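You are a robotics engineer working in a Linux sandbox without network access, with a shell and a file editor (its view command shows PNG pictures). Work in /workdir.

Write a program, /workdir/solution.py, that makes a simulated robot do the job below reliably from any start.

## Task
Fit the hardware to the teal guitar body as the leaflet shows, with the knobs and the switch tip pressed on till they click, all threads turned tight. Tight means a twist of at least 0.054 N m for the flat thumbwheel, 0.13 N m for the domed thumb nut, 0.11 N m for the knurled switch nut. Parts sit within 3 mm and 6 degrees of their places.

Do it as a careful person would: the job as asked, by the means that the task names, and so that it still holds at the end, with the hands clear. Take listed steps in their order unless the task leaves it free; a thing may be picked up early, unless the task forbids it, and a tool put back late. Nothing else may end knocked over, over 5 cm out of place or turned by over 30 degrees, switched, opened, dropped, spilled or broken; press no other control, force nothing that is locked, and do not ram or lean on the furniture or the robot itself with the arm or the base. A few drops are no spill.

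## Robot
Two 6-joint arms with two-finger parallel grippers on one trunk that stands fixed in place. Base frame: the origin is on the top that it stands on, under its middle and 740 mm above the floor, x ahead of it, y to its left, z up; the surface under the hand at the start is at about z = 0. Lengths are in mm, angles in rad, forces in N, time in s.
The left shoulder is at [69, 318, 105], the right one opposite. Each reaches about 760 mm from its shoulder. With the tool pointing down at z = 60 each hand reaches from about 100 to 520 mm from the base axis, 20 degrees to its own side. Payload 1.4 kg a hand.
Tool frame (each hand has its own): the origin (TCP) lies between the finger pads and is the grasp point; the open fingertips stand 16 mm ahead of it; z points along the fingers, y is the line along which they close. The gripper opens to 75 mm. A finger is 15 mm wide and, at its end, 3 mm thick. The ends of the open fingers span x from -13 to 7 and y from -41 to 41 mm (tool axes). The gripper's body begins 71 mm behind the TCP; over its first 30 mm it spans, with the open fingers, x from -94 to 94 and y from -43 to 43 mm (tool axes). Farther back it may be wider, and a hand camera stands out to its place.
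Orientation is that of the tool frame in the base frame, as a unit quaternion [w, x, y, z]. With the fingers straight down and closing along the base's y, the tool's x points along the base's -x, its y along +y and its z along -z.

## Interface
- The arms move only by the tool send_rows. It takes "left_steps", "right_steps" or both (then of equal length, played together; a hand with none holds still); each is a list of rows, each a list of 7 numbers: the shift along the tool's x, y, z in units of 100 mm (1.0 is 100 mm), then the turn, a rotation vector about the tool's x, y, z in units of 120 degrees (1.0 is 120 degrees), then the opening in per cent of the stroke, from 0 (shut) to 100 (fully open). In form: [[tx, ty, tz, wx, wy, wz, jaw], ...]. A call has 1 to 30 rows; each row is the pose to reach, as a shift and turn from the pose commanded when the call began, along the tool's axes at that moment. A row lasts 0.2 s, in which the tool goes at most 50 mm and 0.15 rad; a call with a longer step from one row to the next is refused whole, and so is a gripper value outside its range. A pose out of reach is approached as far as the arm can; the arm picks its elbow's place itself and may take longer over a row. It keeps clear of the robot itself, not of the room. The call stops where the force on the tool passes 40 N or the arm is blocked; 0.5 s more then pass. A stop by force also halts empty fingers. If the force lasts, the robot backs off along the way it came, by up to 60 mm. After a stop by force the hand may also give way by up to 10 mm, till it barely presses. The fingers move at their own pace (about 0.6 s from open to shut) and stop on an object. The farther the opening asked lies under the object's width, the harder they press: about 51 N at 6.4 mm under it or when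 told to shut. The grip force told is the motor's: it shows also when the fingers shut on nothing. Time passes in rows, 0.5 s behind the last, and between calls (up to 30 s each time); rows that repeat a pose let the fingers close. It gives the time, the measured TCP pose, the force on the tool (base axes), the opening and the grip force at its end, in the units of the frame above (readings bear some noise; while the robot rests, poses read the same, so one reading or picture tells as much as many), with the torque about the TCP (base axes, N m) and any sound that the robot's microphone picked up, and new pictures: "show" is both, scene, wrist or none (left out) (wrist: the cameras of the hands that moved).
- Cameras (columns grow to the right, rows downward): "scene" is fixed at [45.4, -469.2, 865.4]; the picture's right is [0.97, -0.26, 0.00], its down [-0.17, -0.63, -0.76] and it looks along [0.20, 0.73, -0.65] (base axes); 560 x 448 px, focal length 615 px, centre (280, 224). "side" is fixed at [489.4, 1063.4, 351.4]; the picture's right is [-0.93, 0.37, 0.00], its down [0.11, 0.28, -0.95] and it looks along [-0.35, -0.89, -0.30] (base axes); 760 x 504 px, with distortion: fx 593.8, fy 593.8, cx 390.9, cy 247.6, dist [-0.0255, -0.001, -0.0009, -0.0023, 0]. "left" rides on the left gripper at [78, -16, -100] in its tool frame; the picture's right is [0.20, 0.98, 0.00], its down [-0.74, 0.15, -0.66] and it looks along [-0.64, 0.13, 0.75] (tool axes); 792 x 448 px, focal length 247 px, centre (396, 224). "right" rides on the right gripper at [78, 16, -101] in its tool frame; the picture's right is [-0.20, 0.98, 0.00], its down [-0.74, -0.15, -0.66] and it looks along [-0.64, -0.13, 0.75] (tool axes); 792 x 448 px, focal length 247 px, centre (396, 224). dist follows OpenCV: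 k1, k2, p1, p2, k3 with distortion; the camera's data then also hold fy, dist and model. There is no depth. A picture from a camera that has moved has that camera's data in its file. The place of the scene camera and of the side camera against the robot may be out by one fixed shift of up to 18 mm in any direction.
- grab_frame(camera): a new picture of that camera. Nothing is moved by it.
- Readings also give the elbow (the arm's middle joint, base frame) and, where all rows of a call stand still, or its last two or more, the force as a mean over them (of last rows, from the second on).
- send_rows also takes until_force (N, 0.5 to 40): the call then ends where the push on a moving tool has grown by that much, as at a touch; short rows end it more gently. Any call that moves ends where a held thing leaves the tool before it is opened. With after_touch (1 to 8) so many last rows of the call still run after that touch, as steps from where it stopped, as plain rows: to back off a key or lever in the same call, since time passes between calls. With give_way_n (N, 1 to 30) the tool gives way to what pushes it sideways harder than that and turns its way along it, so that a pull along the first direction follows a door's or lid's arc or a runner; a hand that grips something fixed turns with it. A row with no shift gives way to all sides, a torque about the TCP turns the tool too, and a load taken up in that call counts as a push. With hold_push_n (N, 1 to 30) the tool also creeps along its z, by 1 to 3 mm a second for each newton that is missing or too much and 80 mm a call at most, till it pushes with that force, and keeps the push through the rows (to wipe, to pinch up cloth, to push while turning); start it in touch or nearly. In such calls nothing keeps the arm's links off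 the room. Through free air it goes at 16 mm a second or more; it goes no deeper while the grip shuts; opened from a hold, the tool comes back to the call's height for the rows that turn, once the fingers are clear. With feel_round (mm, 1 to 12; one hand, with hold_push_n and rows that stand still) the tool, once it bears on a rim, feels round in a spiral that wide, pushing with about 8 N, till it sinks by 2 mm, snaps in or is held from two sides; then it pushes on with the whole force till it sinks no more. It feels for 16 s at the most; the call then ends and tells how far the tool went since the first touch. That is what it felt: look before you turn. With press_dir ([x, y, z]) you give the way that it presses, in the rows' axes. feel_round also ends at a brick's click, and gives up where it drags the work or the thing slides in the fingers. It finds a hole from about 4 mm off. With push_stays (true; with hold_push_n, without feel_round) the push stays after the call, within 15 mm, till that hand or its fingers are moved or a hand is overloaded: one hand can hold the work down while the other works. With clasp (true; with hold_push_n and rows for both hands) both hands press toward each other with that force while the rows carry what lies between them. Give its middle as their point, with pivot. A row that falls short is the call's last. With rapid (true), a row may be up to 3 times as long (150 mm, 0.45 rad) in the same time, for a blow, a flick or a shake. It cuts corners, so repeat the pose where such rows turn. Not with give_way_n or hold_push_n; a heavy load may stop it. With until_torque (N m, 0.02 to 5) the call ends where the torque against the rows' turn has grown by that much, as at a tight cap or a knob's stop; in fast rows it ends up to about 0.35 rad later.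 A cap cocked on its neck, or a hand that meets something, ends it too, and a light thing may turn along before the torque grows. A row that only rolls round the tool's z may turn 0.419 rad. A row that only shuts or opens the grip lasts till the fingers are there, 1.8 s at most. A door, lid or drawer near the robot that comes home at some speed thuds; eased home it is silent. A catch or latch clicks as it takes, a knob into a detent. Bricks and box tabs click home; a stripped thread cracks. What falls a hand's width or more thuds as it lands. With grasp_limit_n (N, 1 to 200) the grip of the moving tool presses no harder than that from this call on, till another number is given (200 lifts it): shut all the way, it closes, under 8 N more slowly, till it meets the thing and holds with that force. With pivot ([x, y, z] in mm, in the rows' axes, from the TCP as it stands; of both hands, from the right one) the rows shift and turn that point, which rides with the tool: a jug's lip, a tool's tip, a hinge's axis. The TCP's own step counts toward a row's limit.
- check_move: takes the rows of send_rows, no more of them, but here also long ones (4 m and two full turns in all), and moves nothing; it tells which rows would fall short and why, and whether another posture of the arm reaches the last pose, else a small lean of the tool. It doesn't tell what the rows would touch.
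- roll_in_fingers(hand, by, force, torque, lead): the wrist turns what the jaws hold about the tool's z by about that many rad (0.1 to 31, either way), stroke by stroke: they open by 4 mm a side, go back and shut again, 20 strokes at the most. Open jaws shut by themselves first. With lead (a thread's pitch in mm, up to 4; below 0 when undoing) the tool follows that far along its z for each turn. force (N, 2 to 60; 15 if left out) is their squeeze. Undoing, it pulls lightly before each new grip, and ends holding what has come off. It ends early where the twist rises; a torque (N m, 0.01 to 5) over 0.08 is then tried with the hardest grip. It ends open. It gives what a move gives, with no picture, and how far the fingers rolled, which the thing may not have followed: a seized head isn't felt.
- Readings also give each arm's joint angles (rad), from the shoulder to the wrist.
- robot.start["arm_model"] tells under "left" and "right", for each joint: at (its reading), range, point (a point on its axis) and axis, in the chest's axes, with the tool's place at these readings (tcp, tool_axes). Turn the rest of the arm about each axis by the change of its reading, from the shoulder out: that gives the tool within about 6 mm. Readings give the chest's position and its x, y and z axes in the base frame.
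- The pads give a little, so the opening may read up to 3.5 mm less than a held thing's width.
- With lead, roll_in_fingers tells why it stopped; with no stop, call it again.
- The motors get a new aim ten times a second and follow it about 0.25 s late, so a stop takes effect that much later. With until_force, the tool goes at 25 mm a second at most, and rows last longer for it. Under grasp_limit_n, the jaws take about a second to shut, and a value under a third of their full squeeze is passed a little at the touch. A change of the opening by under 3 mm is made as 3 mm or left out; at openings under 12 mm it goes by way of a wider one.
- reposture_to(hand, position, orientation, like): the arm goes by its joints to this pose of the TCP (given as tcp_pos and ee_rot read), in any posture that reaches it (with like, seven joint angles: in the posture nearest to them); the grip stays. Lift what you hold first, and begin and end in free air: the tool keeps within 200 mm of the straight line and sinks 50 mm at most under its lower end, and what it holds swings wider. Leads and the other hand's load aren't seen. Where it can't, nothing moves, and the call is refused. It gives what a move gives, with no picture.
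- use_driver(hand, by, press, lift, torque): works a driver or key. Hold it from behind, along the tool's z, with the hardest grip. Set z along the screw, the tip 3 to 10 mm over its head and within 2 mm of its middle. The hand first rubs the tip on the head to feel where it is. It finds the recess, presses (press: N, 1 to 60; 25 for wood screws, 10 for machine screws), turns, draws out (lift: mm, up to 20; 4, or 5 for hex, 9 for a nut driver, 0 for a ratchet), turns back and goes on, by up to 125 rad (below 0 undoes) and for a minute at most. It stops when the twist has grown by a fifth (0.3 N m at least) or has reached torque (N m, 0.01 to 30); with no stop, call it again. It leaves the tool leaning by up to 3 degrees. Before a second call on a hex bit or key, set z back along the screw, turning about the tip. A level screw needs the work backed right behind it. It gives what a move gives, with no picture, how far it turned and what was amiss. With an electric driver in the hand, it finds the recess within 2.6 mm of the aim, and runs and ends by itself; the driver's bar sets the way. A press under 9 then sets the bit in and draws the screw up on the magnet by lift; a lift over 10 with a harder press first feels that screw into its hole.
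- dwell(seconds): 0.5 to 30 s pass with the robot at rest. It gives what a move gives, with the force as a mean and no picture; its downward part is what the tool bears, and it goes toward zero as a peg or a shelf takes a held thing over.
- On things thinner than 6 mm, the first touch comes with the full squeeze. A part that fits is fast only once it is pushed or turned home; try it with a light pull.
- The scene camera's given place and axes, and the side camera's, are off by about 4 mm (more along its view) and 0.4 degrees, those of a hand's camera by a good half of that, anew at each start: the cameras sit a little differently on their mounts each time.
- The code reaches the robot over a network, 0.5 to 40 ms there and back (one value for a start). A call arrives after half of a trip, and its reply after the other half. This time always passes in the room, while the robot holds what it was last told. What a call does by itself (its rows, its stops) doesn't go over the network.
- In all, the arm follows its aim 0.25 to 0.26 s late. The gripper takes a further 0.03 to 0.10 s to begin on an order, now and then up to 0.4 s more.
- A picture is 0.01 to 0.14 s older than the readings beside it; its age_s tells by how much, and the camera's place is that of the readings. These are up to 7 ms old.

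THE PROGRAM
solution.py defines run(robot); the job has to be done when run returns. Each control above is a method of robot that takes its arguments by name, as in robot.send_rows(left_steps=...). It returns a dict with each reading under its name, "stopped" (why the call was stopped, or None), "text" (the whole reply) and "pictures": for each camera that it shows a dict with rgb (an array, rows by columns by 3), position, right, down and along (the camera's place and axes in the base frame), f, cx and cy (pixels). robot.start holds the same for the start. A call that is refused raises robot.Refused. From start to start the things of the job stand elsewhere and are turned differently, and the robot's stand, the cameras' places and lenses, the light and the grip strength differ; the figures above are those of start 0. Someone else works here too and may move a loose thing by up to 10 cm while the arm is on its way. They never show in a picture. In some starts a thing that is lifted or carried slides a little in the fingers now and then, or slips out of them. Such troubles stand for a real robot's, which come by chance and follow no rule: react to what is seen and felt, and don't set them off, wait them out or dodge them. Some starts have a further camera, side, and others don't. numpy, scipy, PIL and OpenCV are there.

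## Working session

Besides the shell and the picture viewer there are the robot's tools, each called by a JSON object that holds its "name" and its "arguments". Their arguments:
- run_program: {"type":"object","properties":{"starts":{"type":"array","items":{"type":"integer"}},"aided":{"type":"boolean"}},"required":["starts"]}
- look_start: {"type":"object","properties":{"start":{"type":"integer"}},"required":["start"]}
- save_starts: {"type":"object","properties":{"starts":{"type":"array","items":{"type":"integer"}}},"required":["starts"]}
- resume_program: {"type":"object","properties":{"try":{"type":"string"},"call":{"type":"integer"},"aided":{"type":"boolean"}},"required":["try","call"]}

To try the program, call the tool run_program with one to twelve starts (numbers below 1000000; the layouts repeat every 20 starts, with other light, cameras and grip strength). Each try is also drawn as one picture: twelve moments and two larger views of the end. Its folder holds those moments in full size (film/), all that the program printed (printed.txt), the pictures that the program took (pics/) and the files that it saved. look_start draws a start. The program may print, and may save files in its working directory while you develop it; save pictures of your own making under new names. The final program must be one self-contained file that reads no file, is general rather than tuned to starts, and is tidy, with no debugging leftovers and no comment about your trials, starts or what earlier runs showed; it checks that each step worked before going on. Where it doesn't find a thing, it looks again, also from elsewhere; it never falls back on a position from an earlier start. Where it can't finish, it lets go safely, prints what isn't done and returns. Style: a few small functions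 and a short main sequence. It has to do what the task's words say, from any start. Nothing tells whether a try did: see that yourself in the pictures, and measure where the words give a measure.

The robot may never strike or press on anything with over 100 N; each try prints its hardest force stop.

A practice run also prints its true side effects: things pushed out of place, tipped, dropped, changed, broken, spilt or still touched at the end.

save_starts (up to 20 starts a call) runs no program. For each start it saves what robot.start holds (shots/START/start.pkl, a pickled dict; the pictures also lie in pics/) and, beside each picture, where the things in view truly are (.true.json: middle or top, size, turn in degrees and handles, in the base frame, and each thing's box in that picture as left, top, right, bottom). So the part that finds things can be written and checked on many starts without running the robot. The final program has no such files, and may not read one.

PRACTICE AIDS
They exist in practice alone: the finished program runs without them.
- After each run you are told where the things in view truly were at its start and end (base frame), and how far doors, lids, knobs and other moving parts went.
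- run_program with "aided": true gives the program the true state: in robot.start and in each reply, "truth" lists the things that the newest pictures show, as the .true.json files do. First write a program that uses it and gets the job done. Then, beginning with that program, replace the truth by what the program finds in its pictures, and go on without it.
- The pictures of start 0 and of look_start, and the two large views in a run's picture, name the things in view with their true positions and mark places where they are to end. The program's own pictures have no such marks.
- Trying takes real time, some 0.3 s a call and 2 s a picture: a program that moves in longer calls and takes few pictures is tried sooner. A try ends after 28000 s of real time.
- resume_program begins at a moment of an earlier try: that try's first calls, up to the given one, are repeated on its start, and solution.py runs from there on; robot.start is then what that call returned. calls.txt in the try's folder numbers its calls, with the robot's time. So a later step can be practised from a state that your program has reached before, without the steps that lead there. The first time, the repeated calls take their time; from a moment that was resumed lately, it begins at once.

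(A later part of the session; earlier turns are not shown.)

```bash
cd /workdir; cat src/40_arm.py src/50_body.py src/60_parts.py
```

```text
# ------------------------------------------------------------------ arms

JOINTS = [0, 1, 3, 4, 5, 6]
STROKE = 75.0
ROW_UNITS = np.r_[[100] * 3, rad([120] * 3)]
TRAVEL_HEIGHT, HOVER = 110.0, 36.0
SWING_RADIUS = 430.0    # within which a hand and its load pass clear of the leaflet
BERTH = 12.0
PARKING = {'left': 40, 'right': 0}
LINK_MASSES = np.array([0, 1.5, 1.0, 0.5, 0.4, 0.8])
# Joint offsets, sag per N m, the hand's seat and the arm's foot, as far as they are likely to be off.
LIKELY_ERRORS = np.r_[rad([2] * 6), rad([0.3] * 6), spread(0.5, 0.5, 0.5, 0.3, 0.3), spread(0.5, 0.5, 0.5, 0.1, 0.1)]


def squared(pose):
    """The pose with exactly square axes."""
    left, _, right = np.linalg.svd(pose[:3, :3])
    return np.block([[left @ right, pose[:3, 3:]], [pose[3]]])


class Arm:
    """One arm. Its poses are true ones: the errors of its readings are allowed for."""

    def __init__(self, robot, side):
        self.robot, self.side, self.reply = robot, side, robot.start
        model, chest = robot.start['arm_model'][side], np.array(robot.start['chest position'])
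        self.zero, self.limits, self.pivots, self.axes = (np.array(model[key], float)[JOINTS]
                                                          for key in ('at', 'range', 'point', 'axis'))
        self.pivots += chest
        self.flange = shift(*model['tcp'] + chest)
        self.flange[:3, :3] = np.transpose(model['tool_axes'])
        self.flange = squared(self.flange) @ inv(TCP)
        picture = robot.start['pictures'][side]
        camera = shift(*picture['position'])
        camera[:3, :3] = np.c_[picture['right'], picture['down'], picture['along']]
        self.mount = inv(self.reading) @ squared(camera)
        self.errors = np.zeros(len(LIKELY_ERRORS))
        self.opening, self.partner, self.clicked = STROKE, None, False
        self.table = 0.0    # the height at which its fingertips meet the bench
        self.load = None    # the part that it holds, in the hand's frame

    joints = property(lambda self: np.array(self.reply[self.side + '_joint angles'])[JOINTS])
    gap = property(lambda self: self.reply[self.side + '_finger_gap'])
    force = property(lambda self: np.array(self.reply[self.side + '_contact_force']))
    reading = property(lambda self: self.chain(self.joints)[0])
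    hand = property(lambda self: self.hand_at(self.joints))
    foot = property(lambda self: self.pivots[0, :2])

    def chain(self, joints):
        """The hand's pose, the joints' axes and points on them, as the robot reckons them."""
        pose, axes, pivots = np.eye(4), [], []
        for angle, axis, pivot in zip(joints - self.zero, self.axes, self.pivots):
            axes.append(pose[:3, :3] @ axis)
            pivots.append(apply(pose, pivot))
            step = twist([0, 0, 0, *axis * angle])
            step[:3, 3] = pivot - step[:3, :3] @ pivot
            pose = pose @ step
        return pose @ self.flange, np.array(axes), np.array(pivots)

    def hand_at(self, joints):
        offsets, sag, seat, foot = self.errors.reshape(4, 6)
        pose, axes, pivots = self.chain(joints)
        centres = (pivots + np.vstack([pivots[1:], apply(pose, [-10, 0, 75])])) / 2
        levers = np.triu(np.ones((6, 6))) * LINK_MASSES
        moments = levers @ centres - levers.sum(1)[:, None] * pivots
        torques = (axes * np.cross(moments, [0, 0, -9.81e-3])).sum(1)
        pose = self.chain(joints + offsets + sag * torques)[0] @ twist(seat)
        return shift(*self.foot) @ twist(foot) @ shift(*-self.foot) @ pose

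    def joints_for(self, goal, margin=0.0):
        """Joint readings that put the hand at a pose, or None if it is out of reach."""
        if norm(goal[:2, 3] - self.foot) > 680:
            return None
        out = bearing(goal[:2, 3] - self.foot)
        roll = (bearing(goal[:3, 0]) - out + 180) % 360 - 180
        joints = np.array([rad(out) * self.axes[0, 2], 0.5, 1.4, 1.2, 1.57, rad(roll) * np.sign(self.axes[5, 2])])
        for _ in range(25):
            pose, (_, axes, pivots) = self.hand_at(joints), self.chain(joints)
            error = np.r_[goal[:3, 3] - pose[:3, 3], 200 * untwist(goal @ inv(pose))[3:]]
            if norm(error) < 0.05:
                inside = (joints > self.limits[:, 0] + margin) & (joints < self.limits[:, 1] - margin)
                return joints if inside.all() and joints[2] > 0.25 else None
            slopes = np.c_[np.cross(axes, pose[:3, 3] - pivots), 200 * axes].T
            step = np.linalg.solve(slopes.T @ slopes + 10 * np.eye(6), slopes.T @ error)
            joints = joints + step / max(1, abs(step).max() / 0.4)
        return None

    def to_robot(self, pose):
        """The way from a pose to the nearest thing of the robot's that stands on the bench."""
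        return min((foot - pose[:2, 3] for foot in (self.foot, self.partner.foot, np.zeros(2))), key=norm)

    def rows(self, start, poses):
        moves = [np.zeros(6)]
        for pose in poses:
            move = untwist(inv(start @ TCP) @ pose @ TCP)
            if norm(move[3:] - moves[-1][3:]) > np.pi:
                move[3:] *= 1 - 2 * np.pi / norm(move[3:])
            moves.append(move)
        return [[*map(float, move / ROW_UNITS), self.opening / STROKE * 100] for move in moves[1:]]

    def play(self, waypoints, step=47, **options):
        """Command straight lines through poses, given as the robot reckons them, in rows no longer than step.
        The arm keeps its present lag."""
        poses = [self.reading]
        for waypoint in waypoints:
            poses += line(poses[-1], waypoint, step, 0.42 if options.get('rapid') else 0.14)
        for first in range(0, len(poses) - 1, 30):
            rows = self.rows(poses[first], poses[first + 1:first + 31])
            try:
                self.reply = self.robot.send_rows(**{self.side + '_steps': rows}, **options)
            except self.robot.Refused as refusal:
                raise Trouble(f'a move was refused: {refusal}')
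            self.clicked |= any(sound in self.reply['text'] for sound in ('snap', 'click'))
            if self.reply['stopped'] and 'until_torque' in options and 'torque' in self.reply['stopped']:
                return
            if self.reply['stopped']:
                raise Trouble(f"the {self.side} hand {self.reply['stopped']}")
            if 'would meet' in self.reply['text'] and norm((self.reading - poses[:first + 31][-1])[:3, 3]) > 12:
                raise Trouble(f'the robot is in the way of its {self.side} hand')

    def solve(self, goal):
        joints = self.joints_for(goal, -0.2)
        if joints is None:
            raise Trouble('a pose is out of reach')
        return joints

    def reckoned(self, goal):
        return self.chain(self.solve(goal))[0]

    def move(self, *goals, step=30, **options):
        """Go through poses in straight lines."""
        self.play([self.reckoned(goal) for goal in goals], step, **options)

    def slant(self, goal):
        """A small turn of every joint that raises the hand 9 mm over a pose, and tilts it as little as that allows."""
        joints = self.solve(goal)
        pose, axes, pivots = self.chain(joints)
        tilts = np.array(list(itertools.product(span(4), repeat=3)))
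        slopes = np.c_[np.cross(axes, pose[:3, 3] - pivots), axes].T
        turns = np.linalg.solve(slopes, np.c_[np.zeros_like(tilts) + [0, 0, 9], rad(tilts)].T).T
        beyond = np.maximum(self.limits[:, 0] - joints - 3 * turns, joints + 3 * turns - self.limits[:, 1]).max(1)
        merit = np.minimum(np.degrees(abs(turns)).min(1), 0.8) - norm(tilts, axis=1) / 20 - 9 * np.maximum(beyond + 0.02, 0)
        return turns[merit.argmax()]

    def steer(self, aim, sight):
        """Come down on a pose from above. Every joint keeps turning one way, so that its friction stays the same,
        and the aim is corrected by sight on the way."""
        slant = self.slant(aim())
        self.swing(self.solve(aim()) + 3 * slant)
        for share, rows in ((2, 2), (1, 4), (0.35, 4), (0, 3)):
            route = np.linspace(self.joints, self.solve(aim()) + share * slant, rows + 1)
            self.play([self.chain(joints)[0] for joints in route[1:]])
            if 0 < share < 2:
                sight()
        log('    off', show(inv(aim()) @ self.hand))

    def berth(self, goal):
        """How far the hand stays from meeting the robot itself if it comes down on a pose: BERTH at most,
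        and minus infinity if it cannot get there."""
        way, stages = self.to_robot(goal) / norm(self.to_robot(goal)), []
        for nearer, height in ((0, HOVER), (0, 6), (0, 0), (BERTH / 3, 0), (BERTH / 1.5, 0), (BERTH, 0)):
            pose = shift(*nearer * way) @ (poised(goal, height) if height else goal)
            stages.append(self.joints_for(pose, 0 if nearer else 0.04))
            if stages[-1] is None:
                return -np.inf
        if not self.partner.load:
            self.partner.park()
        try:
            route = [*np.linspace(self.over(self.hand), self.over(goal), 6), *stages]
            rows = self.rows(self.reading, [self.chain(joints)[0] for joints in route])
            text = self.robot.check_move(**{self.side + '_steps': rows})['text']
        except (Trouble, self.robot.Refused):
            return -np.inf
        short = re.search(r'short: row (\d+)', text)
        if not short or 'the other arm' in text and self.partner.load:
            return BERTH
        return {10: 0, 11: BERTH / 3, 12: BERTH / 1.5}.get(int(short[1]), -np.inf)

    def set_fingers(self, opening):
        self.opening = opening
        self.play([self.reading])

    def get_ready(self, opening):
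        self.rise()
        self.set_fingers(opening)

    def bearing_down(self, force):
        return dict(hold_push_n=force, press_dir=(-(self.hand @ TCP)[2, :3]).tolist())

    def press(self, force, rows):
        """Sink till the hand bears down with a force."""
        self.play([self.reading] * rows, **self.bearing_down(force))

    def swing(self, joints):
        """Go by the joints, without dipping on the way."""
        start, poses = self.joints, [self.reading]
        low, high = self.chain(start)[0], self.chain(joints)[0]
        route = []
        for share in np.linspace(0, 1, 121)[1:]:
            between = start + share * (joints - start)
            pose = self.chain(between)[0]
            dip = low[2, 3] + share * (high[2, 3] - low[2, 3]) - pose[2, 3]
            between[1] -= max(dip, 0) / max(norm(pose[:2, 3] - self.foot), 150)
            route.append(self.chain(between)[0])
        for pose, following in zip(route, route[1:]):
            if len(line(poses[-1], following, 45, 0.138)) > 1:
                poses.append(pose)
        self.play(poses[1:] + [high])

    def lift(self, height):
        """Draw the hand back along its fingers."""
        self.swing(self.aloft(self.hand @ shift(z=height)))

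    def rise(self):
        with contextlib.suppress(Trouble):
            if self.hand[2, 3] < HOVER - 10:
                self.lift(HOVER - self.hand[2, 3])
        if self.hand[2, 3] < TRAVEL_HEIGHT - 10:
            self.swing(self.over(self.hand))

    def park(self):
        """Leave the middle of the bench to the other arm."""
        if (PARKING[self.side] - bearing(self.hand[:2, 3] - self.foot)) * np.sign(self.foot[1]) > 10:
            self.cross(self.aloft(shift(*self.foot, TRAVEL_HEIGHT) @ turn(PARKING[self.side]) @ shift(280)))

    def travel(self, joints):
        """Go through free air, with the other arm out of the way."""
        self.partner.park()
        self.cross(joints)

    def cross(self, joints):
        """Rise and swing across the bench, drawn in if it is a long way round."""
        self.rise()
        if abs(joints[0] - self.joints[0]) > 0.15:
            for pose in (self.hand, self.hand_at(joints)):
                out = pose[:2, 3] - self.foot
                if norm(out) > SWING_RADIUS + 35:
                    self.swing(self.aloft(shift(*out * (SWING_RADIUS / norm(out) - 1)) @ pose))
        self.swing(joints)

    def over(self, goal):
        """Joints for travelling over a pose, or beside it if it is close to the arm's foot."""
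        out = goal[:2, 3] - self.foot
        return self.aloft(shift(*out * max(0, 200 / norm(out) - 1), TRAVEL_HEIGHT - goal[2, 3]) @ goal)

    def go_over(self, goal):
        self.travel(self.over(goal))

    def aloft(self, goal):
        """Joints that hold the hand at a pose, leaning and rolling as much as that takes."""
        for lean in [*range(0, 60, 4), *range(-4, -30, -4)]:
            joints = self.joints_for(pointed(goal, goal[:2, 3] - self.foot, lean), np.r_[[0.04] * 5, -2])
            if joints is not None:
                return np.clip(joints, self.limits[:, 0] + 0.04, self.limits[:, 1] - 0.04)
        raise Trouble('a pose is out of reach')

    def look(self):
        return View(self.robot.grab_frame(camera=self.side)['pictures'][self.side], self)


# ------------------------------------------------------------------ the body, and calibration by it

def spot_body(view):
    """A rough pose of the body, from the shape of its teal top."""
    xs, ys = np.arange(0, 760, 2.0), np.arange(-560, 560, 2.0)
    colour, seen = view.from_above(shift(z=BODY_HEIGHT), xs, ys)
    top = (np.clip(teal(colour) / 0.1, -1, 1) * seen).astype(np.float32)
    best = (-1, None)
    for yaw in range(-42, 43, 6):
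        outlines = [np.round(outline[:, :2] @ turn(yaw)[1::-1, :2].T / 2 + 145).astype(np.int32)
                    for outline in (BODY_OUTLINE, *CAVITIES)]
        inside = cv2.fillPoly(np.zeros((291, 291), np.uint8), outlines, 1)
        bands = cv2.dilate(inside, np.ones((15, 15))) - cv2.erode(inside, np.ones((15, 15)))
        match = cv2.filter2D(top, -1, np.float32(bands * (2.0 * inside - 1) / bands.sum()))
        i, j = np.unravel_index(match.argmax(), match.shape)
        best = max(best, (match[i, j], shift(xs[i], ys[j], BODY_HEIGHT) @ turn(yaw)), key=lambda pair: pair[0])
    return best[1]


def fit_body(view, rough, screens=()):
    guess, doubt = inv(view.camera) @ rough, spread(15, 15, 15, 5, 5)
    first = view.fit(CAVITIES, guess, doubt, (12, 9, 7, 5, 4), [*PEGS, *screens], True)
    return view.fit(CAVITIES + PEGS, guess, doubt, (4, 3, 3, 2, 2), screens, True, first.pose)


def seat_camera(arm, views):
    """Find where the camera sits on the hand, from the fingers in its pictures."""
    mounts, guess, doubt = [], inv(arm.mount), spread(3, 3, 3, 0.01, 0.01)
    for view in views:
        masked, view.hidden = view.hidden, np.zeros_like(view.hidden)
        view.hidden[270:] = 1
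        fits = [view.fit(fingers(view.gap), guess, doubt, (8, 6, 4, 3, 2, 2), start=guess @ shift(x, y))
                for x in span(3, 3) for y in span(6, 3)]
        mounts.append(inv(max(fits, key=lambda fit: fit.edges).pose)[:3, 3])
        view.hidden = masked
    arm.mount[:3, 3] = np.median(mounts, axis=0)


def calibrate(arms, sights, body):
    """Find the arms' errors and the body's pose, from (arm, view, fit) of the body."""
    def unpack(values):
        for arm, errors in zip(arms, values[4:].reshape(len(arms), -1)):
            arm.errors = errors * LIKELY_ERRORS
        return shift(values[0], values[1], BODY_HEIGHT + values[2]) @ turn(values[3])

    def misfits(values):
        placed = unpack(values)
        return np.array([scale @ untwist(inv(fit.pose) @ inv(arm.hand_at(view.joints) @ arm.mount) @ placed)
                         for (arm, view, fit), scale in zip(sights, scales)])

    play = np.diag(spread(0.7, 0.7, 0.7, 0.2, 0.2) ** 2)
    scales = [inv(np.linalg.cholesky(play + inv(fit.weight + 1e-6 * np.eye(6)))) for _, _, fit in sights]
    values = np.r_[body[:2, 3], 0, bearing(body[:3, 0]), np.zeros(len(arms) * len(LIKELY_ERRORS))]
    prior = np.r_[0, 0, 1, 0, np.ones(len(values) - 4)]
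    for tolerance in (1000, 30, 8, 4):
        misfit = misfits(values)
        slopes = np.array([(misfits(values + step) - misfit).ravel() * 100 for step in np.eye(len(values)) / 100])
        weights = np.repeat(1 / (1 + (norm(misfit, axis=1) / tolerance) ** 2), 6)
        values -= np.linalg.solve(slopes * weights @ slopes.T + np.diag(prior), slopes * weights @ misfit.ravel() + prior * values)
    return unpack(values)


def look_from(arm, radius, out, roll, stoop=0):
    """A view from a place given by its distance and direction from the arm's foot; stooping, it looks down more steeply."""
    place = shift(*arm.foot, TRAVEL_HEIGHT + 10 - stoop) @ turn(out) @ shift(radius)
    arm.travel(arm.aloft(place @ turn(roll) @ leant(-stoop)))
    return arm.look()


def sight_body(view):
    fit = fit_body(view, spot_body(view))
    return fit if fit.support > 0.6 and fit.edges > 200 else None


def find_body(arms):
    """Look for the body with one hand after the other, and return its rough pose."""
    for out, arm in itertools.product((-40, -10, -65), arms):
        view = look_from(arm, 270, out * np.sign(arm.foot[1]), 0)
        fit = sight_body(view)
        if fit:
            return view.camera @ fit.pose
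    raise Trouble('the teal body was not found')


def study_body(arms, body):
    """Look at the body from several sides with each hand, and calibrate the arms by it."""
    sights = []
    for arm in arms:
        middle, views = apply(body, [-10, -10, 0])[:2] - arm.foot, []
        for roll, back in ((-95, 30), (-50, 40), (0, 130), (0, 20), (50, 40), (95, 30)):
            place = middle - apply(turn(bearing(middle) + roll), [back, 0, 0])[:2]
            views.append(look_from(arm, min(norm(place), 460), bearing(place), roll))
        seat_camera(arm, views)
        fits = [(arm, view, sight_body(view)) for view in views]
        sights += [sight for sight in fits if sight[2]]
    return calibrate(arms, sights, body)


# ------------------------------------------------------------------ finding loose parts

CELL = 1.25


@functools.lru_cache(None)
def stencil(kind, yaw):
    """The grain of a part's face."""
    half = int(np.hypot(*kind.size[:2]) / 2 / CELL) + 4
    image = np.zeros((4 * (2 * half + 1),) * 2, np.float32)
    for k, outline in enumerate(kind.face):
        corners = (apply(turn(yaw), outline)[:, 1::-1] / CELL + half) * 4 + 1.5
        cv2.fillConvexPoly(image, np.round(corners * 16).astype(np.int32), 0 if k else 1, shift=4)
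    lines = grain(cv2.resize(cv2.GaussianBlur(image, (0, 0), 1.5), None, fx=0.25, fy=0.25, interpolation=cv2.INTER_AREA), 0.3)
    return lines / abs(lines).sum()


def likely_places(view, kind, area, reach):
    """Poses within reach of a level frame's origin at which a kind's face matches the view best."""
    xs, ys = (span(half, CELL) for half in reach)
    colour, seen = view.from_above(area @ shift(z=kind.face[0][0, 2]), xs, ys)
    lines = colour_grain(colour) * cv2.erode(seen.astype(np.uint8), np.ones((3, 3)))
    yaws = [0] if kind.round else range(0, 180, 4)
    size = [cv2.getOptimalDFTSize(n) for n in lines.shape]
    spectrum, matches = fft.fft2(lines.astype(np.complex64), size), []
    for yaw in yaws:
        half = len(stencil(kind, yaw)) // 2
        match = fft.ifft2(spectrum * fft.fft2(stencil(kind, yaw).astype(np.complex64), size).conj()).real
        matches.append(np.roll(match, (half, half), (0, 1))[:len(xs), :len(ys)])
    best, which = np.max(matches, axis=0), np.argmax(matches, axis=0)
    peaks = np.argwhere((best == cv2.dilate(best, np.ones((9, 9)))) & (best > 0.4))
    peaks = sorted(peaks, key=lambda peak: -best[tuple(peak)])[:20 if kind.round else 5]
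    return [area @ shift(xs[i], ys[j]) @ turn(yaws[which[i, j]]) for i, j in peaks]


@dataclass(eq=False)
class Part:
    kind: Kind
    pose: np.ndarray
    score: float = 1.0

    place = property(lambda self: self.pose[:2, 3])
    top = property(lambda self: self.pose[2, 3] + self.kind.size[2])
    shape = property(lambda self: [apply(self.pose, solid) for solid in self.kind.shape])

    def distance(self, points):
        """How far points lie from it, as seen from above."""
        local = abs(apply(inv(self.pose), points)[..., :2])
        half = np.array(self.kind.size[:2]) / 2
        return norm(local, axis=-1) - half[0] if self.kind.round else norm(np.maximum(local - half, 0), axis=-1)


def has_finish(view, kind, pose):
    """Whether a thing has a part's colour, and bare bench round it."""
    height = kind.face[0][0, 2]
    rim = kind.footprint(4)
    rim[:, 2] = np.where(rim[:, :2] @ inv(pose)[:2, 3] < 0, height, 0)
    face = kind.face[0] * [*(1 - 3.6 / np.ptp(kind.face[0], axis=0)[:2]), 1]
    rim, face = (view.project(pose, np.vstack([loop, (loop + np.roll(loop, 1, 0)) / 2])) for loop in (rim, face))
    if view.shows(face).mean() < 0.7 or view.shows(rim).mean() < 0.3:
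        return False
    rim, face = (tones(sample(view.image, pixels[view.shows(pixels)])) for pixels in (rim, face))
    contrast = np.median(face, 0) - np.median(rim, 0)
    wooden = (abs(rim - view.bench_tones) < [0.8, 0.3, 0.09]).all(1).mean()
    return wooden > 0.6 and (contrast > kind.finish[0]).all() and (contrast < kind.finish[1]).all()


def matches(view, kind, area, reach):
    """Things in an area that have the outlines of a kind of part."""
    for rough in likely_places(view, kind, area, reach):
        pose = view.fit(kind.shape, inv(view.camera) @ rough, spread(2, 2, 0.7, 0.2, 2), (3, 2, 2)).pose
        yield Part(kind, view.camera @ pose, view.likeness(kind, pose))


def parts_in(view, kinds, least_score):
    """The parts that a view shows standing on the bench."""
    ahead = min(150, view.camera[2, 3] * np.tan(rad(tilt(view.camera))) - 50)
    area = shift(*view.camera[:2, 3]) @ turn(bearing(view.camera[:3, 2])) @ shift(ahead)
    return [part for kind in kinds for part in matches(view, kind, area, (160, 280))
            if part.score > least_score and has_finish(view, kind, inv(view.camera) @ part.pose)]


def sift(sightings):
    """One part for each thing that was seen, the likeliest first. Big parts rule out small ones in their place."""
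    def evidence(part):
        return sum(other.score ** 8 for other in sightings
                   if other.kind is part.kind and norm(other.place - part.place) < 12) ** 0.125 + part.score

    parts = []
    for part in sorted(sightings, key=lambda part: -evidence(part) - 0.2 * np.log(np.prod(part.kind.size))):
        if all(other.distance(part.pose[:3, 3]) > 8 and part.distance(other.pose[:3, 3]) > 8 for other in parts):
            parts.append(part)
    return sorted(parts, key=lambda part: -evidence(part))
```

```bash
cd /workdir; cat src/70_fetch.py
```

```text
# ------------------------------------------------------------------ fetching parts

# Where the left hand looks for parts from: distance and direction from the arm's foot, roll and stoop.
STATIONS = [(300, 0, -90), (250, -15, -90), (200, -30, -110), (270, -50, -45), (200, -60, -45), (175, -50, 0, 20),
            (200, -45, 0), (380, -25, 0), (250, -15, 45), (175, 0, 0, 20), (230, 5, 45), (200, 30, 110), (320, 45, 60),
            (350, 30, 45), (400, 15, 0), (200, 45, -45), (175, 50, 0, 20)]


@dataclass
class Bench:
    """What is known of the workplace."""
    arms: list
    body: np.ndarray
    leaflet: np.ndarray                          # the left end of its foot; it leans back along x
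    loose: list = field(default_factory=list)    # parts that lie about
    fitted: list = field(default_factory=list)   # parts in their places, in the body's frame
    ground: list = field(default_factory=list)   # points that are known to be on the bench
    missed: list = field(default_factory=list)   # poses from which a hand did not get a part

    def body_outline(self):
        return apply(self.body, np.pad(BODY_OUTLINE, ((0, 0), (0, 1))))[:, :2]

    def from_body(self, points):
        """How far points lie from the body, as seen from above."""
        flat = apply(inv(self.body), points).reshape(-1, 3)
        return np.reshape([-cv2.pointPolygonTest(BODY_OUTLINE, (x, y), True) - BODY_ROUNDING for x, y, _ in flat],
                          np.shape(points)[:-1])

    def from_leaflet(self, points):
        x, y, z = apply(inv(self.leaflet), points).T
        return np.maximum(0.58 * z - x, y)

    def room(self, hand, opening, but=None):
        """The least distance between a hand and the things round it."""
        corners = [(x, side * (opening / 2 + y), z) for side in (1, -1) for front, back, inner, outer, z in FINGER_CUTS
                   for x, y in ((front, inner), (front, outer), (back, inner))]
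        corners = np.reshape(corners, (2, 3, 3, 3))
        points = np.concatenate([corners[:, k] + share * (corners[:, k + 1] - corners[:, k])
                                 for k in (0, 1) for share in (0, 0.33, 0.66)]).reshape(-1, 3)
        points = apply(hand, np.vstack([points, [(x, y, 86) for x in (-94, 76, 94) for y in span(45, 15)]]))
        pegs = [Part(TIP, shift(*at, 10)) for at in [SWITCH, *POSTS, *STUDS]] + [Part(TIP, shift(*at, -4)) for at in POTS]
        things = [part for part in self.loose if part is not but]
        things += [Part(part.kind, self.body @ part.pose) for part in self.fitted + pegs]
        gaps = [self.from_leaflet(points)]
        if hand[2, 3] < BODY_HEIGHT - 10:
            gaps.append(np.maximum(self.from_body(points), points[:, 2] - BODY_HEIGHT))
        return np.min(gaps + [np.maximum(part.distance(points), points[:, 2] - part.top) for part in things])

    def note(self, sightings):
        """Add parts that were seen to the known ones."""
        self.loose = sift([part for part in sightings if self.from_leaflet(part.pose[:3, 3]) > 15
                           and self.from_body(part.pose[:3, 3]) > 0] + self.loose)
        self.ground += [part.place for part in self.loose if part.score > 0.85]
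        for part in self.loose:
            part.pose = upright(part.pose)


def survey(bench, kinds, round_number):
    """Look over the bench for parts; every round looks from other places."""
    arm, sightings = bench.arms[0], []
    arm.get_ready(STROKE)
    for radius, out, *turns in STATIONS:
        with contextlib.suppress(Trouble):
            view = look_from(arm, radius + 12 * np.sin(2 * round_number), out + 9 * np.sin(round_number), *turns)
            sightings += parts_in(view, kinds, min(0.62, 0.67 - 0.05 * round_number))
    bench.loose = [part for part in bench.loose if part.kind not in kinds]
    bench.note(sightings)


def find(bench, kind):
    for round_number in range(1, 5):
        for part in bench.loose:
            if part.kind is kind:
                return part
        if round_number < 4:
            survey(bench, [kind], round_number)
    raise Lost(f'the {kind.name} was not found')


def look_round(bench, arm, kind):
    """Look for a part that has gone astray near a hand, on the bench and on the body."""
    spot, sightings = arm.hand[:2, 3], []
    known = [Part(part.kind, bench.body @ part.pose) for part in bench.fitted] + bench.loose
    arm.get_ready(STROKE)
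    for ahead, roll in ((0, 0), (-60, 0), (0, 60), (60, 0), (0, -60)):
        arm.go_over(shift(*spot) @ turn(bearing(spot - arm.foot) + roll) @ shift(ahead))
        view = arm.look()
        for level in (arm.table, BODY_HEIGHT):
            for part in matches(view, kind, shift(*spot, level), (130, 130)):
                if (part.score > 0.62 and (bench.from_body(part.pose[:3, 3]) < 0) == (level == BODY_HEIGHT)
                        and all(other.distance(part.pose[:3, 3]) > 0 for other in known)
                        and (level == BODY_HEIGHT or has_finish(view, kind, inv(view.camera) @ part.pose))):
                    sightings.append(Part(kind, upright(part.pose), part.score))
        log('    dropped', [(show(part.pose), round(part.score, 2)) for part in sightings])
        if any(part.score > 0.8 for part in sightings):
            break
    bench.loose[:0] = sift(sightings)[:1]


def opening_for(kind):
    return kind.size[1] + 14


def grips(bench, arm, part, leans):
    """Poses of a hand round a part, with a fingertip level with its foot, each with its awkwardness.
    The hand is tipped back and aside by one of some pairs of angles."""
    kind, outward, opening = part.kind, part.place - arm.foot, opening_for(part.kind)
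    places = (0, -25, 25) if kind.size[0] > 3 * kind.size[1] else (0,)
    for roll, along, (back, aside) in itertools.product(range(0, 360, 15 if kind.round else 180), places, leans):
        sideways = abs(np.sin(rad(aside)))
        hand = part.pose @ shift(along, 0, sideways * opening / 2) @ turn(roll) @ turn(aside, (1, 0, 0)) @ leant(back)
        away = abs((bearing(hand[:3, 0]) - bearing(outward) + 180) % 360 - 180)
        if away < 118 and norm(outward) < 680 and sideways * (kind.size[1] + 7) < kind.size[2] - 2:
            crowding = np.exp(-bench.room(hand, opening, part) / 2.5)
            misses = sum(norm(untwist(inv(miss) @ hand) / spread(15, 15, 15, 8, 20)) < 1 for miss in bench.missed)
            yield 60 * sideways + 50 * crowding + 12 * misses + abs(along) / 4 + away / 60, hand


def good_grip(bench, arm, part, lean):
    """The best pose of a hand, tipped back by lean, for taking a part; or None."""
    choices = sorted(grips(bench, arm, part, [(lean, 0)]), key=lambda choice: choice[0])
    return next((hand for cost, hand in choices if cost < 18 and arm.berth(hand) == BERTH), None)


def any_grip(bench, part):
    """An arm that gets at a part, with its fingers pointing outward or in under the robot; and the pose of its hand."""
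    choices = []
    for arm in bench.arms:
        arm.get_ready(opening_for(part.kind))
        way = arm.to_robot(part.pose) if norm(part.place - arm.foot) < 400 else part.place - arm.foot
        choices += [(cost + tilt(hand), arm, hand) for cost, hand in
                    grips(bench, arm, part, itertools.product(span(36, 6), span(24, 6))) if hand[:2, 2] @ way <= 0]
    least, best = 130, None
    for cost, arm, hand in sorted(choices, key=lambda choice: choice[0]):
        if cost < least:
            cost += 4 * (BERTH - arm.berth(hand))
        if cost < least:
            least, best = cost, (arm, hand)
    if best is None:
        bench.loose.remove(part)
        raise Trouble(f'the {part.kind.name} is out of reach')
    return best


def see_standing(view, part, reach):
    """Bring up to date where a part stands, given its height."""
    kind = part.kind
    rough = view.snap(kind, inv(view.camera) @ part.pose, span(reach), span(reach))
    fit = view.fit(kind.shape, rough, spread(1, 1, 0.01, 0.01, 0.01 if kind.round else 2), (3, 2, 2))
    log('    part', show(view.camera @ fit.pose), 'like %.2f' % view.likeness(kind, fit.pose))
    if view.likeness(kind, fit.pose) < 0.4:
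        raise Trouble(f'the {kind.name} is no longer where it was')
    part.pose = upright(view.camera @ fit.pose)


def spot_again(view, part):
    """Look for a part where it was last seen."""
    kind, height = part.kind, part.pose[2, 3]
    near = [seen for seen in matches(view, kind, shift(*part.pose[:3, 3]), (75, 75))
            if norm(seen.place - part.place) < max(20, kind.size[0] / 3) and seen.score > 0.5]
    if not near:
        raise Trouble(f'the {kind.name} is no longer where it was')
    best = max(near, key=lambda seen: seen.score).pose
    turned = 0 if kind.round else (bearing(best[:3, 0]) - bearing(part.pose[:3, 0]) + 90) % 180 - 90
    log('    spot', show(best), 'score %.2f moved' % max(seen.score for seen in near), best[:2, 3] - part.place, turned)
    part.pose = shift(*best[:2, 3], height) @ turn(bearing(part.pose[:3, 0]) + turned)


def lowest_tip(arm):
    return apply(arm.hand, [(x, y * arm.gap / 2, 0) for x in (-6, 6) for y in (-1, 1)])[:, 2].min()


def land_round(arm, part, grip):
    """Set the open fingertips down on both sides of a part, on what it stands on."""
    kind, level = part.kind, part.pose[2, 3]
    arm.move(poised(part.pose @ grip, HOVER))
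    view = arm.look()
    spot_again(view, part)
    sightline = part.pose[:3, 3] - view.camera[:3, 3]
    for _ in range(4):
        arm.move(poised(part.pose @ grip, max(kind.size[2] + 2, 14)), step=10)
        arm.move(poised(part.pose @ grip, 6), step=6)
        arm.press(3, 5)
        if lowest_tip(arm) > level + 5:
            arm.press(3, 5)
        landed = lowest_tip(arm) < level + 7
        if landed:
            part.pose[:3, 3] += sightline * (lowest_tip(arm) - part.pose[2, 3]) / sightline[2]
        see_standing(arm.look(), part, 6)
        off = (inv(part.pose @ grip) @ arm.hand)[:2, 3]
        log('    landed', landed, off)
        if landed and norm(off) < (3.5 if kind.round else 5):
            return
    raise Trouble(f'the fingers do not get round the {kind.name}')


def close_on(arm, part, grip, height):
    """Shut the fingers on a part, at a height over its foot; returns how it should lie in the hand."""
    kind, on_bench = part.kind, part.pose[2, 3] < BODY_HEIGHT / 2
    if on_bench:
        part.pose[2, 3] = arm.table
    land_round(arm, part, grip)
    if on_bench:
        arm.table = (arm.table + part.pose[2, 3]) / 2
    raised = shift(z=height) @ arm.hand
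    for _ in range(3):
        if raised[2, 3] - arm.hand[2, 3] > 1.2:
            arm.move(raised, step=5)
    held = inv(arm.hand) @ part.pose
    arm.set_fingers(0)
    if not -3.5 < arm.gap + 1.5 - kind.size[1] < 3.5 + abs(held[1, 2]) * kind.size[2]:
        raise Trouble(f'the fingers missed the {kind.name}')
    if height:
        arm.press(3, 3)
        held[2, 3] = (inv(arm.hand) @ part.pose)[2, 3] - 0.6
    held = turn(np.degrees(np.arcsin(held[1, 2])), (1, 0, 0)) @ held
    askew = bearing(held[:3, 0]) if kind.round else (bearing(held[:3, 0]) + 90) % 180 - 90
    return shift(y=-held[1, 3]) @ held @ turn(-askew)


def take(bench, arm, part, hand, height=0):
    """Pick a part up."""
    arm.go_over(hand)
    bench.loose.remove(part)
    try:
        arm.load = Part(part.kind, close_on(arm, part, inv(part.pose) @ hand, height))
    except Trouble:
        bench.missed.append(hand)
        arm.set_fingers(opening_for(part.kind))
        look_round(bench, arm, part.kind)
        raise
    arm.lift(HOVER)


def see_load(arm, view, tolerance=1.2):
    """How a part lies in the hand. It may have shifted along the pads, but by no more than a tolerance."""
    load = arm.load
    rough = view.snap(load.kind, inv(arm.mount) @ load.pose, span(4), [0])
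    fit = view.fit(load.kind.shape, rough, spread(1, 0.25, 0.01, 0.01, 0.01 if load.kind.round else 0.4), (3, 2, 2))
    log('    held', load.pose[:3, 3], show(arm.mount @ fit.pose), 'like %.2f sup %.2f' % (view.likeness(load.kind, fit.pose), fit.support))
    pose = arm.mount @ fit.pose
    if view.likeness(load.kind, fit.pose) < 0.3 or norm(pose[:3, 3] - load.pose[:3, 3]) > tolerance:
        raise Trouble(f'the {load.kind.name} slid in the fingers')
    return pose


def let_go(arm, opening):
    arm.load = None
    arm.set_fingers(opening)
    arm.lift(30)


def free_spots(bench, kind, arms):
    """Poses on the bench with room for a part, in easy reach of some arms; the best first."""
    ground = cv2.convexHull(np.float32([*bench.ground, *bench.body_outline(), bench.arms[0].foot, (0, 0)]))
    poses = np.array([shift(x, y) @ turn(yaw) for x in range(110, 420, 20) for y in range(-140, 600, 20)
                      if np.hypot(x, y) > 135 and all(200 < norm(arm.foot - [x, y]) < 425 for arm in arms)
                      and cv2.pointPolygonTest(ground, (x, y), True) > kind.size[0] / 2 + 10
                      for yaw in range(0, 360, 30)])
    rims = kind.footprint()[::3] @ poses[:, :3, :3].transpose(0, 2, 1) + poses[:, None, :3, 3]
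    free = np.min([bench.from_body(rims), *(part.distance(rims) for part in bench.loose)], axis=(0, 2))
    farthest = np.max([norm(poses[:, :2, 3] - arm.foot, axis=1) for arm in arms], axis=0)
    return poses[[k for k in np.argsort(farthest / 20 - np.minimum(free, 35)) if free[k] > 12]]


def hand_over(bench, giver, taker, lean=0):
    """Stand a held part on a free spot of the bench, from which an arm can take it well."""
    kind, held = giver.load.kind, giver.load.pose
    for pose in free_spots(bench, kind, (giver, taker)):
        hand, part = pose @ inv(held), Part(kind, pose.copy())
        if bench.room(hand, opening_for(kind)) > 10 and giver.berth(hand) == BERTH and good_grip(bench, taker, part, lean) is not None:
            giver.go_over(hand)
            giver.move(poised(hand, HOVER), shift(z=10 + giver.table) @ hand)
            giver.press(3, 6)
            part.pose[:2, 3] = (giver.hand @ held)[:2, 3]
            bench.loose.insert(0, part)
            return let_go(giver, kind.size[1] + 9)
    raise Trouble('there is no free spot on the bench')


def fetch(bench, arm, kind, lean):
    """Get a part into a hand that is tipped back by lean, by way of a better spot if need be."""
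    for _ in range(3):
        part = find(bench, kind)
        arm.get_ready(opening_for(kind))
        hand = good_grip(bench, arm, part, lean)
        if hand is not None:
            take(bench, arm, part, hand, kind.grip)
            arm.load.pose = see_load(arm, arm.look(), 2.2)
            return
        giver, hand = any_grip(bench, part)
        take(bench, giver, part, hand)
        hand_over(bench, giver, arm, lean)
    raise Trouble(f'the {kind.name} is out of reach')
```

```bash
cd /workdir; cat src/80_fit.py src/90_main.py
```

```text
# ------------------------------------------------------------------ fitting parts to the body

FIRST_TURN = 120
SCREW_LEAN = 12.0   # brings the wrist over the fingertips, so that the arm stays still while the hand turns


def see_body(bench, arm, covered=()):
    """Bring the body's pose up to date by a look at its features, of which parts may cover some."""
    view = arm.look()
    hidden = view.hidden.copy()
    if arm.load:
        view.hide([arm.load.kind.volume()], inv(arm.mount) @ arm.load.pose)
    screens = [apply(part.pose, part.kind.volume()) for part in [*bench.fitted, *covered]]
    guess = shift(*bench.body[:2, 3], BODY_HEIGHT) @ turn(bearing(bench.body[:3, 0]))
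    fit = view.fit(CAVITIES + PEGS, inv(view.camera) @ guess, spread(3, 3, 1.5, 0.5, 1), (8, 6, 4, 3, 2, 2), screens, True)
    log('    body', show(view.camera @ fit.pose), 'edges %d sup %.2f' % (fit.edges, fit.support))
    if fit.support < 0.5:
        fit = fit_body(view, spot_body(view), screens)
        log('    BODY', show(view.camera @ fit.pose), 'edges %d sup %.2f' % (fit.edges, fit.support))
    if fit.support < 0.5 or fit.edges < 40:
        raise Trouble('the body is not seen clearly')
    bench.body, view.hidden = view.camera @ fit.pose, hidden
    return view


def placing(bench, arm, step, held):
    """How easily an arm puts a part in its place, and the turn of the part about the vertical that suits it best."""
    yaws = np.arange(0, 360, 12 if step.kind.round else 180)
    ease = np.full(len(yaws), -1.0)
    for k, yaw in enumerate(yaws):
        hand = bench.body @ step.pose(step.entry + 5) @ turn(yaw) @ inv(held)
        out = hand[:2, 3] - arm.foot
        joints = arm.joints_for(hand) if hand[:2, 0] @ out > -0.5 * norm(out) and norm(out) < 560 else None
        if joints is not None:
            ease[k] = min((joints - arm.limits[:, 0]).min(), (arm.limits[:, 1] - joints).min())
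    if step.starts_on_top:
        ease = np.min([np.roll(ease, k) for k in range(FIRST_TURN // 12 + 1)], axis=0)
    return ease.max(), yaws[ease.argmax()]


def choose_arm(bench, step):
    """The arm for a step, and how far its hand has to be tipped back to reach."""
    for lean, arm in itertools.product((0, SCREW_LEAN, 20), bench.arms):
        if placing(bench, arm, step, inv(shift(z=step.kind.grip) @ leant(lean)))[0] > 0.06:
            return arm, lean
    raise Trouble(f'the place of the {step.kind.name} is out of reach')


def load_on_body(bench, arm, step):
    """Where the held part is, from its place on the body's top."""
    return (inv(bench.body @ step.pose(0)) @ arm.hand @ arm.load.pose)[:3, 3]


def catches(bench, arm, step):
    """Start a held nut on its thread, and try it with a light pull."""
    axis = shift(*(arm.hand @ arm.load.pose)[:3, 3])
    arm.move(*[axis @ turn(-angle) @ inv(axis) @ arm.hand for angle in range(0, FIRST_TURN + 1, 8)][1:], **arm.bearing_down(3))
    see_body(bench, arm)
    before = load_on_body(bench, arm, step)
    arm.move(shift(z=14) @ arm.hand, step=3.6)
    see_body(bench, arm)
    log('    pull', before, load_on_body(bench, arm, step))
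    return load_on_body(bench, arm, step)[2] - before[2] < 2.2


def goes_on(bench, arm, step):
    """Whether a part that has been set down on its place has found its peg or cavity."""
    depth = step.entry - load_on_body(bench, arm, step)[2]
    if step.starts_on_top:
        return depth > -1.3 and catches(bench, arm, step)
    if step.clicks or not 1 < depth < 3.5:
        return depth > 1
    arm.press(5, 4)
    return step.entry - load_on_body(bench, arm, step)[2] > 3.5


def likeliest_offset(misses, play):
    """Where a part with some play most likely goes on, from where it is seen to belong, after some misses."""
    grid = np.array(list(itertools.product(span(4), repeat=2)))
    belief = (1 + norm(grid, axis=1) ** 2) ** -2
    for miss in misses:
        belief *= 1 - 0.9 * np.exp(-(norm(grid - miss, axis=1) / play) ** 4)
    return grid[(np.exp(-norm(grid[:, None] - grid, axis=2) ** 2 / 1.6) @ belief).argmax()]


def insert(bench, arm, step):
    """Carry the held part to its place, and try till it goes on there."""
    ease, yaw = placing(bench, arm, step, arm.load.pose)
    log('    ease', ease, yaw)
    misses, play = [], 0.45 if step.kind is JACK else 1.1

    def aim():
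        return bench.body @ step.pose(step.entry + 3) @ shift(*likeliest_offset(misses, play)) @ turn(yaw) @ inv(arm.load.pose)

    def sight():
        see_load(arm, see_body(bench, arm))

    arm.go_over(aim())
    arm.load.pose = see_load(arm, see_body(bench, arm), 1.5)
    while len(misses) < 12:
        arm.steer(aim, sight)
        arm.clicked = False
        arm.press(4, 4)
        see_body(bench, arm)
        offset = load_on_body(bench, arm, step)[:2]
        log('    AT', likeliest_offset(misses, play), load_on_body(bench, arm, step))
        if goes_on(bench, arm, step):
            return
        misses.append(offset)
    raise Trouble(f'the {step.kind.name} does not go on')


def lower(bench, arm, step):
    """Let a part down as far as the hand can go with it."""
    for _ in range(4):
        before = load_on_body(bench, arm, step)[2]
        if before < max(step.seat, -step.kind.grip) + 2 or arm.clicked:
            return
        arm.press(5, int(np.clip((before - step.seat) / 2, 3, 10)))
        log('    at', load_on_body(bench, arm, step))
        if before - load_on_body(bench, arm, step)[2] < 1:
            return


def click_on(bench, arm, step):
    """Press ever harder, till there is a click."""
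    for force in (9, 15, 22, 30, 30):
        if not arm.clicked:
            arm.press(force, 6)
            log('    at', arm.load and load_on_body(bench, arm, step), arm.force)
    if not arm.clicked:
        with contextlib.suppress(Trouble):
            arm.move(shift(z=-8) @ arm.hand, step=2)
    arm.press(2, 3)


def press_home(bench, arm, step):
    """Press on the top of a part that stands on its place, with the fingertips."""
    kind = step.kind
    arm.opening = {RING: 40, WASHER: 20}.get(kind, 0)
    under = shift(z=-kind.size[2])
    yaw = placing(bench, arm, step, under @ leant(-SCREW_LEAN))[1]
    arm.go_over(bench.body @ step.pose(0) @ turn(yaw))
    see_body(bench, arm)
    arm.steer(lambda: bench.body @ step.pose(step.entry + 3) @ turn(yaw) @ inv(under) @ leant(SCREW_LEAN), lambda: see_body(bench, arm))
    arm.clicked = False
    arm.press(8, 9)
    if step.clicks:
        click_on(bench, arm, step)
    let_go(arm, arm.opening)


def stroke_of(bench, arm, step):
    """The longest clockwise series of hand poses round a nut that an arm can go through."""
    centre = apply(bench.body, [*step.at, step.seat + 0.3 * step.kind.size[2] + 0.7])
    poses = [shift(*centre) @ turn(bearing(centre[:2] - arm.foot) + roll) @ leant(SCREW_LEAN) for roll in span(112, 16)[::-1]]
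    runs = itertools.groupby(poses, key=lambda pose: arm.joints_for(pose, 0.025) is not None)
    stroke = max((list(run) for reachable, run in runs if reachable), key=len, default=[])
    if len(stroke) < 4:
        raise Trouble(f'the place of the {step.kind.name} is out of reach')
    return stroke


def screw(bench, arm, step):
    """Run a nut down its thread, stroke by stroke, till it is tight."""
    nut, turned, stops = Part(step.kind, step.pose(step.seat + 2)), 0, 0
    arm.load = None
    while turned < 10 * 360:
        stroke = stroke_of(bench, arm, step)
        here = np.argmin([norm(untwist(inv(pose) @ arm.hand)[3:]) for pose in stroke])
        arm.set_fingers(step.kind.size[1] + 11)
        arm.move(*[shift(z=3) @ pose for pose in stroke[here:0:-1]], stroke[0], rapid=True)
        see_body(bench, arm, [nut])
        stroke = stroke_of(bench, arm, step)
        for _ in range(3):
            off = (inv(stroke[0]) @ arm.hand)[:3, 3]
            log('    off', off)
            if norm(off[:2]) > 10:
                raise Trouble(f'the fingers have strayed from the {step.kind.name}')
            if (abs(off) < [2.5, 3, 1.3]).all():
                break
            arm.move(stroke[0], step=1.5)
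        arm.set_fingers(0)
        if abs(arm.gap + 1.5 - step.kind.size[1]) > 3.5:
            raise Trouble(f'the {step.kind.name} came off')
        before = arm.joints[5]
        arm.move(*stroke[1:], rapid=True, until_torque=1.6 * step.torque + 0.05)
        last = np.degrees(abs(arm.joints[5] - before))
        turned, stops = turned + last, stops + 1 if arm.reply['stopped'] else 0
        log('    turned', last, turned, arm.reply[arm.side + '_wrist_torque'], show(inv(bench.body @ step.pose(0)) @ arm.hand))
        if stops > 1 and last < 30:
            return
    raise Trouble(f'the {step.kind.name} does not get tight')


def screw_again(bench, arm, step):
    """Come down round a nut that is on its thread, and screw it tight."""
    arm.opening = step.kind.size[1] + 11
    arm.go_over(stroke_of(bench, arm, step)[0])
    see_body(bench, arm)
    arm.steer(lambda: stroke_of(bench, arm, step)[0], lambda: see_body(bench, arm))
    screw(bench, arm, step)
    let_go(arm, step.kind.size[1] + 9)


def seen_height(bench, view, step):
    """How well a view shows a part on its place, and at what height."""
    kind, found = step.kind, []
    play = 0.3 if kind.round else 0.7
    for height in np.arange(step.seat, step.entry + 3, 2.5):
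        shape = [np.maximum(solid, [-999, -999, -height]) for solid in kind.shape]
        guess = inv(view.camera) @ bench.body @ step.pose(height)
        pose = view.fit(shape, guess, spread(play, play, 1.5, 1, 0.01 if kind.round else 1), (3, 2, 2)).pose
        found.append((view.agreement(shape, pose).mean(), (inv(bench.body) @ view.camera @ pose)[2, 3]))
    log('    sits', np.array(found).T)
    return max(found)


# ------------------------------------------------------------------ the job

def is_on(bench, step):
    return len(bench.fitted) > LEAFLET.index(step)


def put_on(bench, arm, step):
    """Put the held part on its place and make it fast there."""
    insert(bench, arm, step)
    bench.fitted.append(Part(step.kind, step.pose(step.seat)))
    try:
        if not step.starts_on_top:
            lower(bench, arm, step)
        if step.clicks:
            click_on(bench, arm, step)
        if step.torque:
            screw(bench, arm, step)
    finally:
        let_go(arm, step.kind.size[1] + 9)


def inspect(bench, arm, step):
    """The height at which a part stands on its place. A doubtful look is repeated from other sides."""
    looks = [seen_height(bench, see_body(bench, arm), step)]
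    for roll in (50, -50):
        match, height = looks[-1]
        if match > 0.6 and height < step.seat + 3:
            return height
        place = apply(bench.body, [*step.at, 0])[:2]
        arm.go_over(shift(*place) @ turn(bearing(place - arm.foot) + roll))
        looks.append(seen_height(bench, see_body(bench, arm), step))
    match, height = max(looks)
    if match < 0.5:
        bench.fitted.pop()
        look_round(bench, arm, step.kind)
        raise Trouble(f'the {step.kind.name} is not on its place')
    return height


def fit_part(bench, step):
    """Do one step of the leaflet, or what is left of it, and check it."""
    arm, lean = choose_arm(bench, step)
    log('    arm', arm.side, lean)
    if is_on(bench, step):
        arm.go_over(stroke_of(bench, arm, step)[0])
        inspect(bench, arm, step)
        (screw_again if step.torque else press_home)(bench, arm, step)
    else:
        if not arm.load:
            fetch(bench, arm, step.kind, lean)
            checkpoint(bench, step)
        put_on(bench, arm, step)
    if inspect(bench, arm, step) > step.seat + 3 or step.clicks and not arm.clicked:
        raise Trouble(f'the {step.kind.name} is not home')


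def free_hands(bench):
    """Stand on the bench what a hand still holds, and open the fingers."""
    for arm in bench.arms:
        if arm.load:
            arm.set_fingers(0)
        if arm.load and arm.gap > arm.load.kind.size[1] - 6:
            hand_over(bench, arm, arm)
        elif arm.load:
            kind, arm.load = arm.load.kind, None
            look_round(bench, arm, kind)
        elif arm.opening == 0:
            let_go(arm, min(arm.gap + 9, STROKE))


def persist(action, tries):
    """Do something, and begin it anew as long as it runs into trouble."""
    for _ in range(tries):
        try:
            return action()
        except Trouble as trouble:
            log('TROUBLE', trouble)
            reason = trouble
    raise Lost(reason)


def do_step(bench, step):
    free_hands(bench)
    fit_part(bench, step)


def set_up(arms):
    """Find the body, the leaflet behind it and the parts."""
    body = study_body(arms[::-1], find_body(arms))
    bench = Bench(arms, body, body @ LEAFLET_FOOT)
    calibrated(bench)
    survey(bench, KINDS, 0)
    return bench


def withdraw(arms, bench):
    """Put down what is still held, and take the hands clear."""
    with contextlib.suppress(Lost):
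        if bench:
            persist(lambda: free_hands(bench), 3)
    for arm in arms:
        with contextlib.suppress(Lost):
            persist(arm.rise, 3)


def run(robot):
    arms = [Arm(robot, 'left'), Arm(robot, 'right')]
    arms[0].partner, arms[1].partner = arms[::-1]
    bench, to_do = None, list(LEAFLET)
    try:
        bench = persist(lambda: set_up(arms), 2)
        while to_do:
            checkpoint(bench, to_do[0])
            persist(lambda: do_step(bench, to_do[0]), 12)
            to_do.pop(0)
    except Lost as reason:
        print(f'Stopped because {reason}. Not fitted:', ', '.join(step.kind.name for step in to_do))
    withdraw(arms, bench)
```

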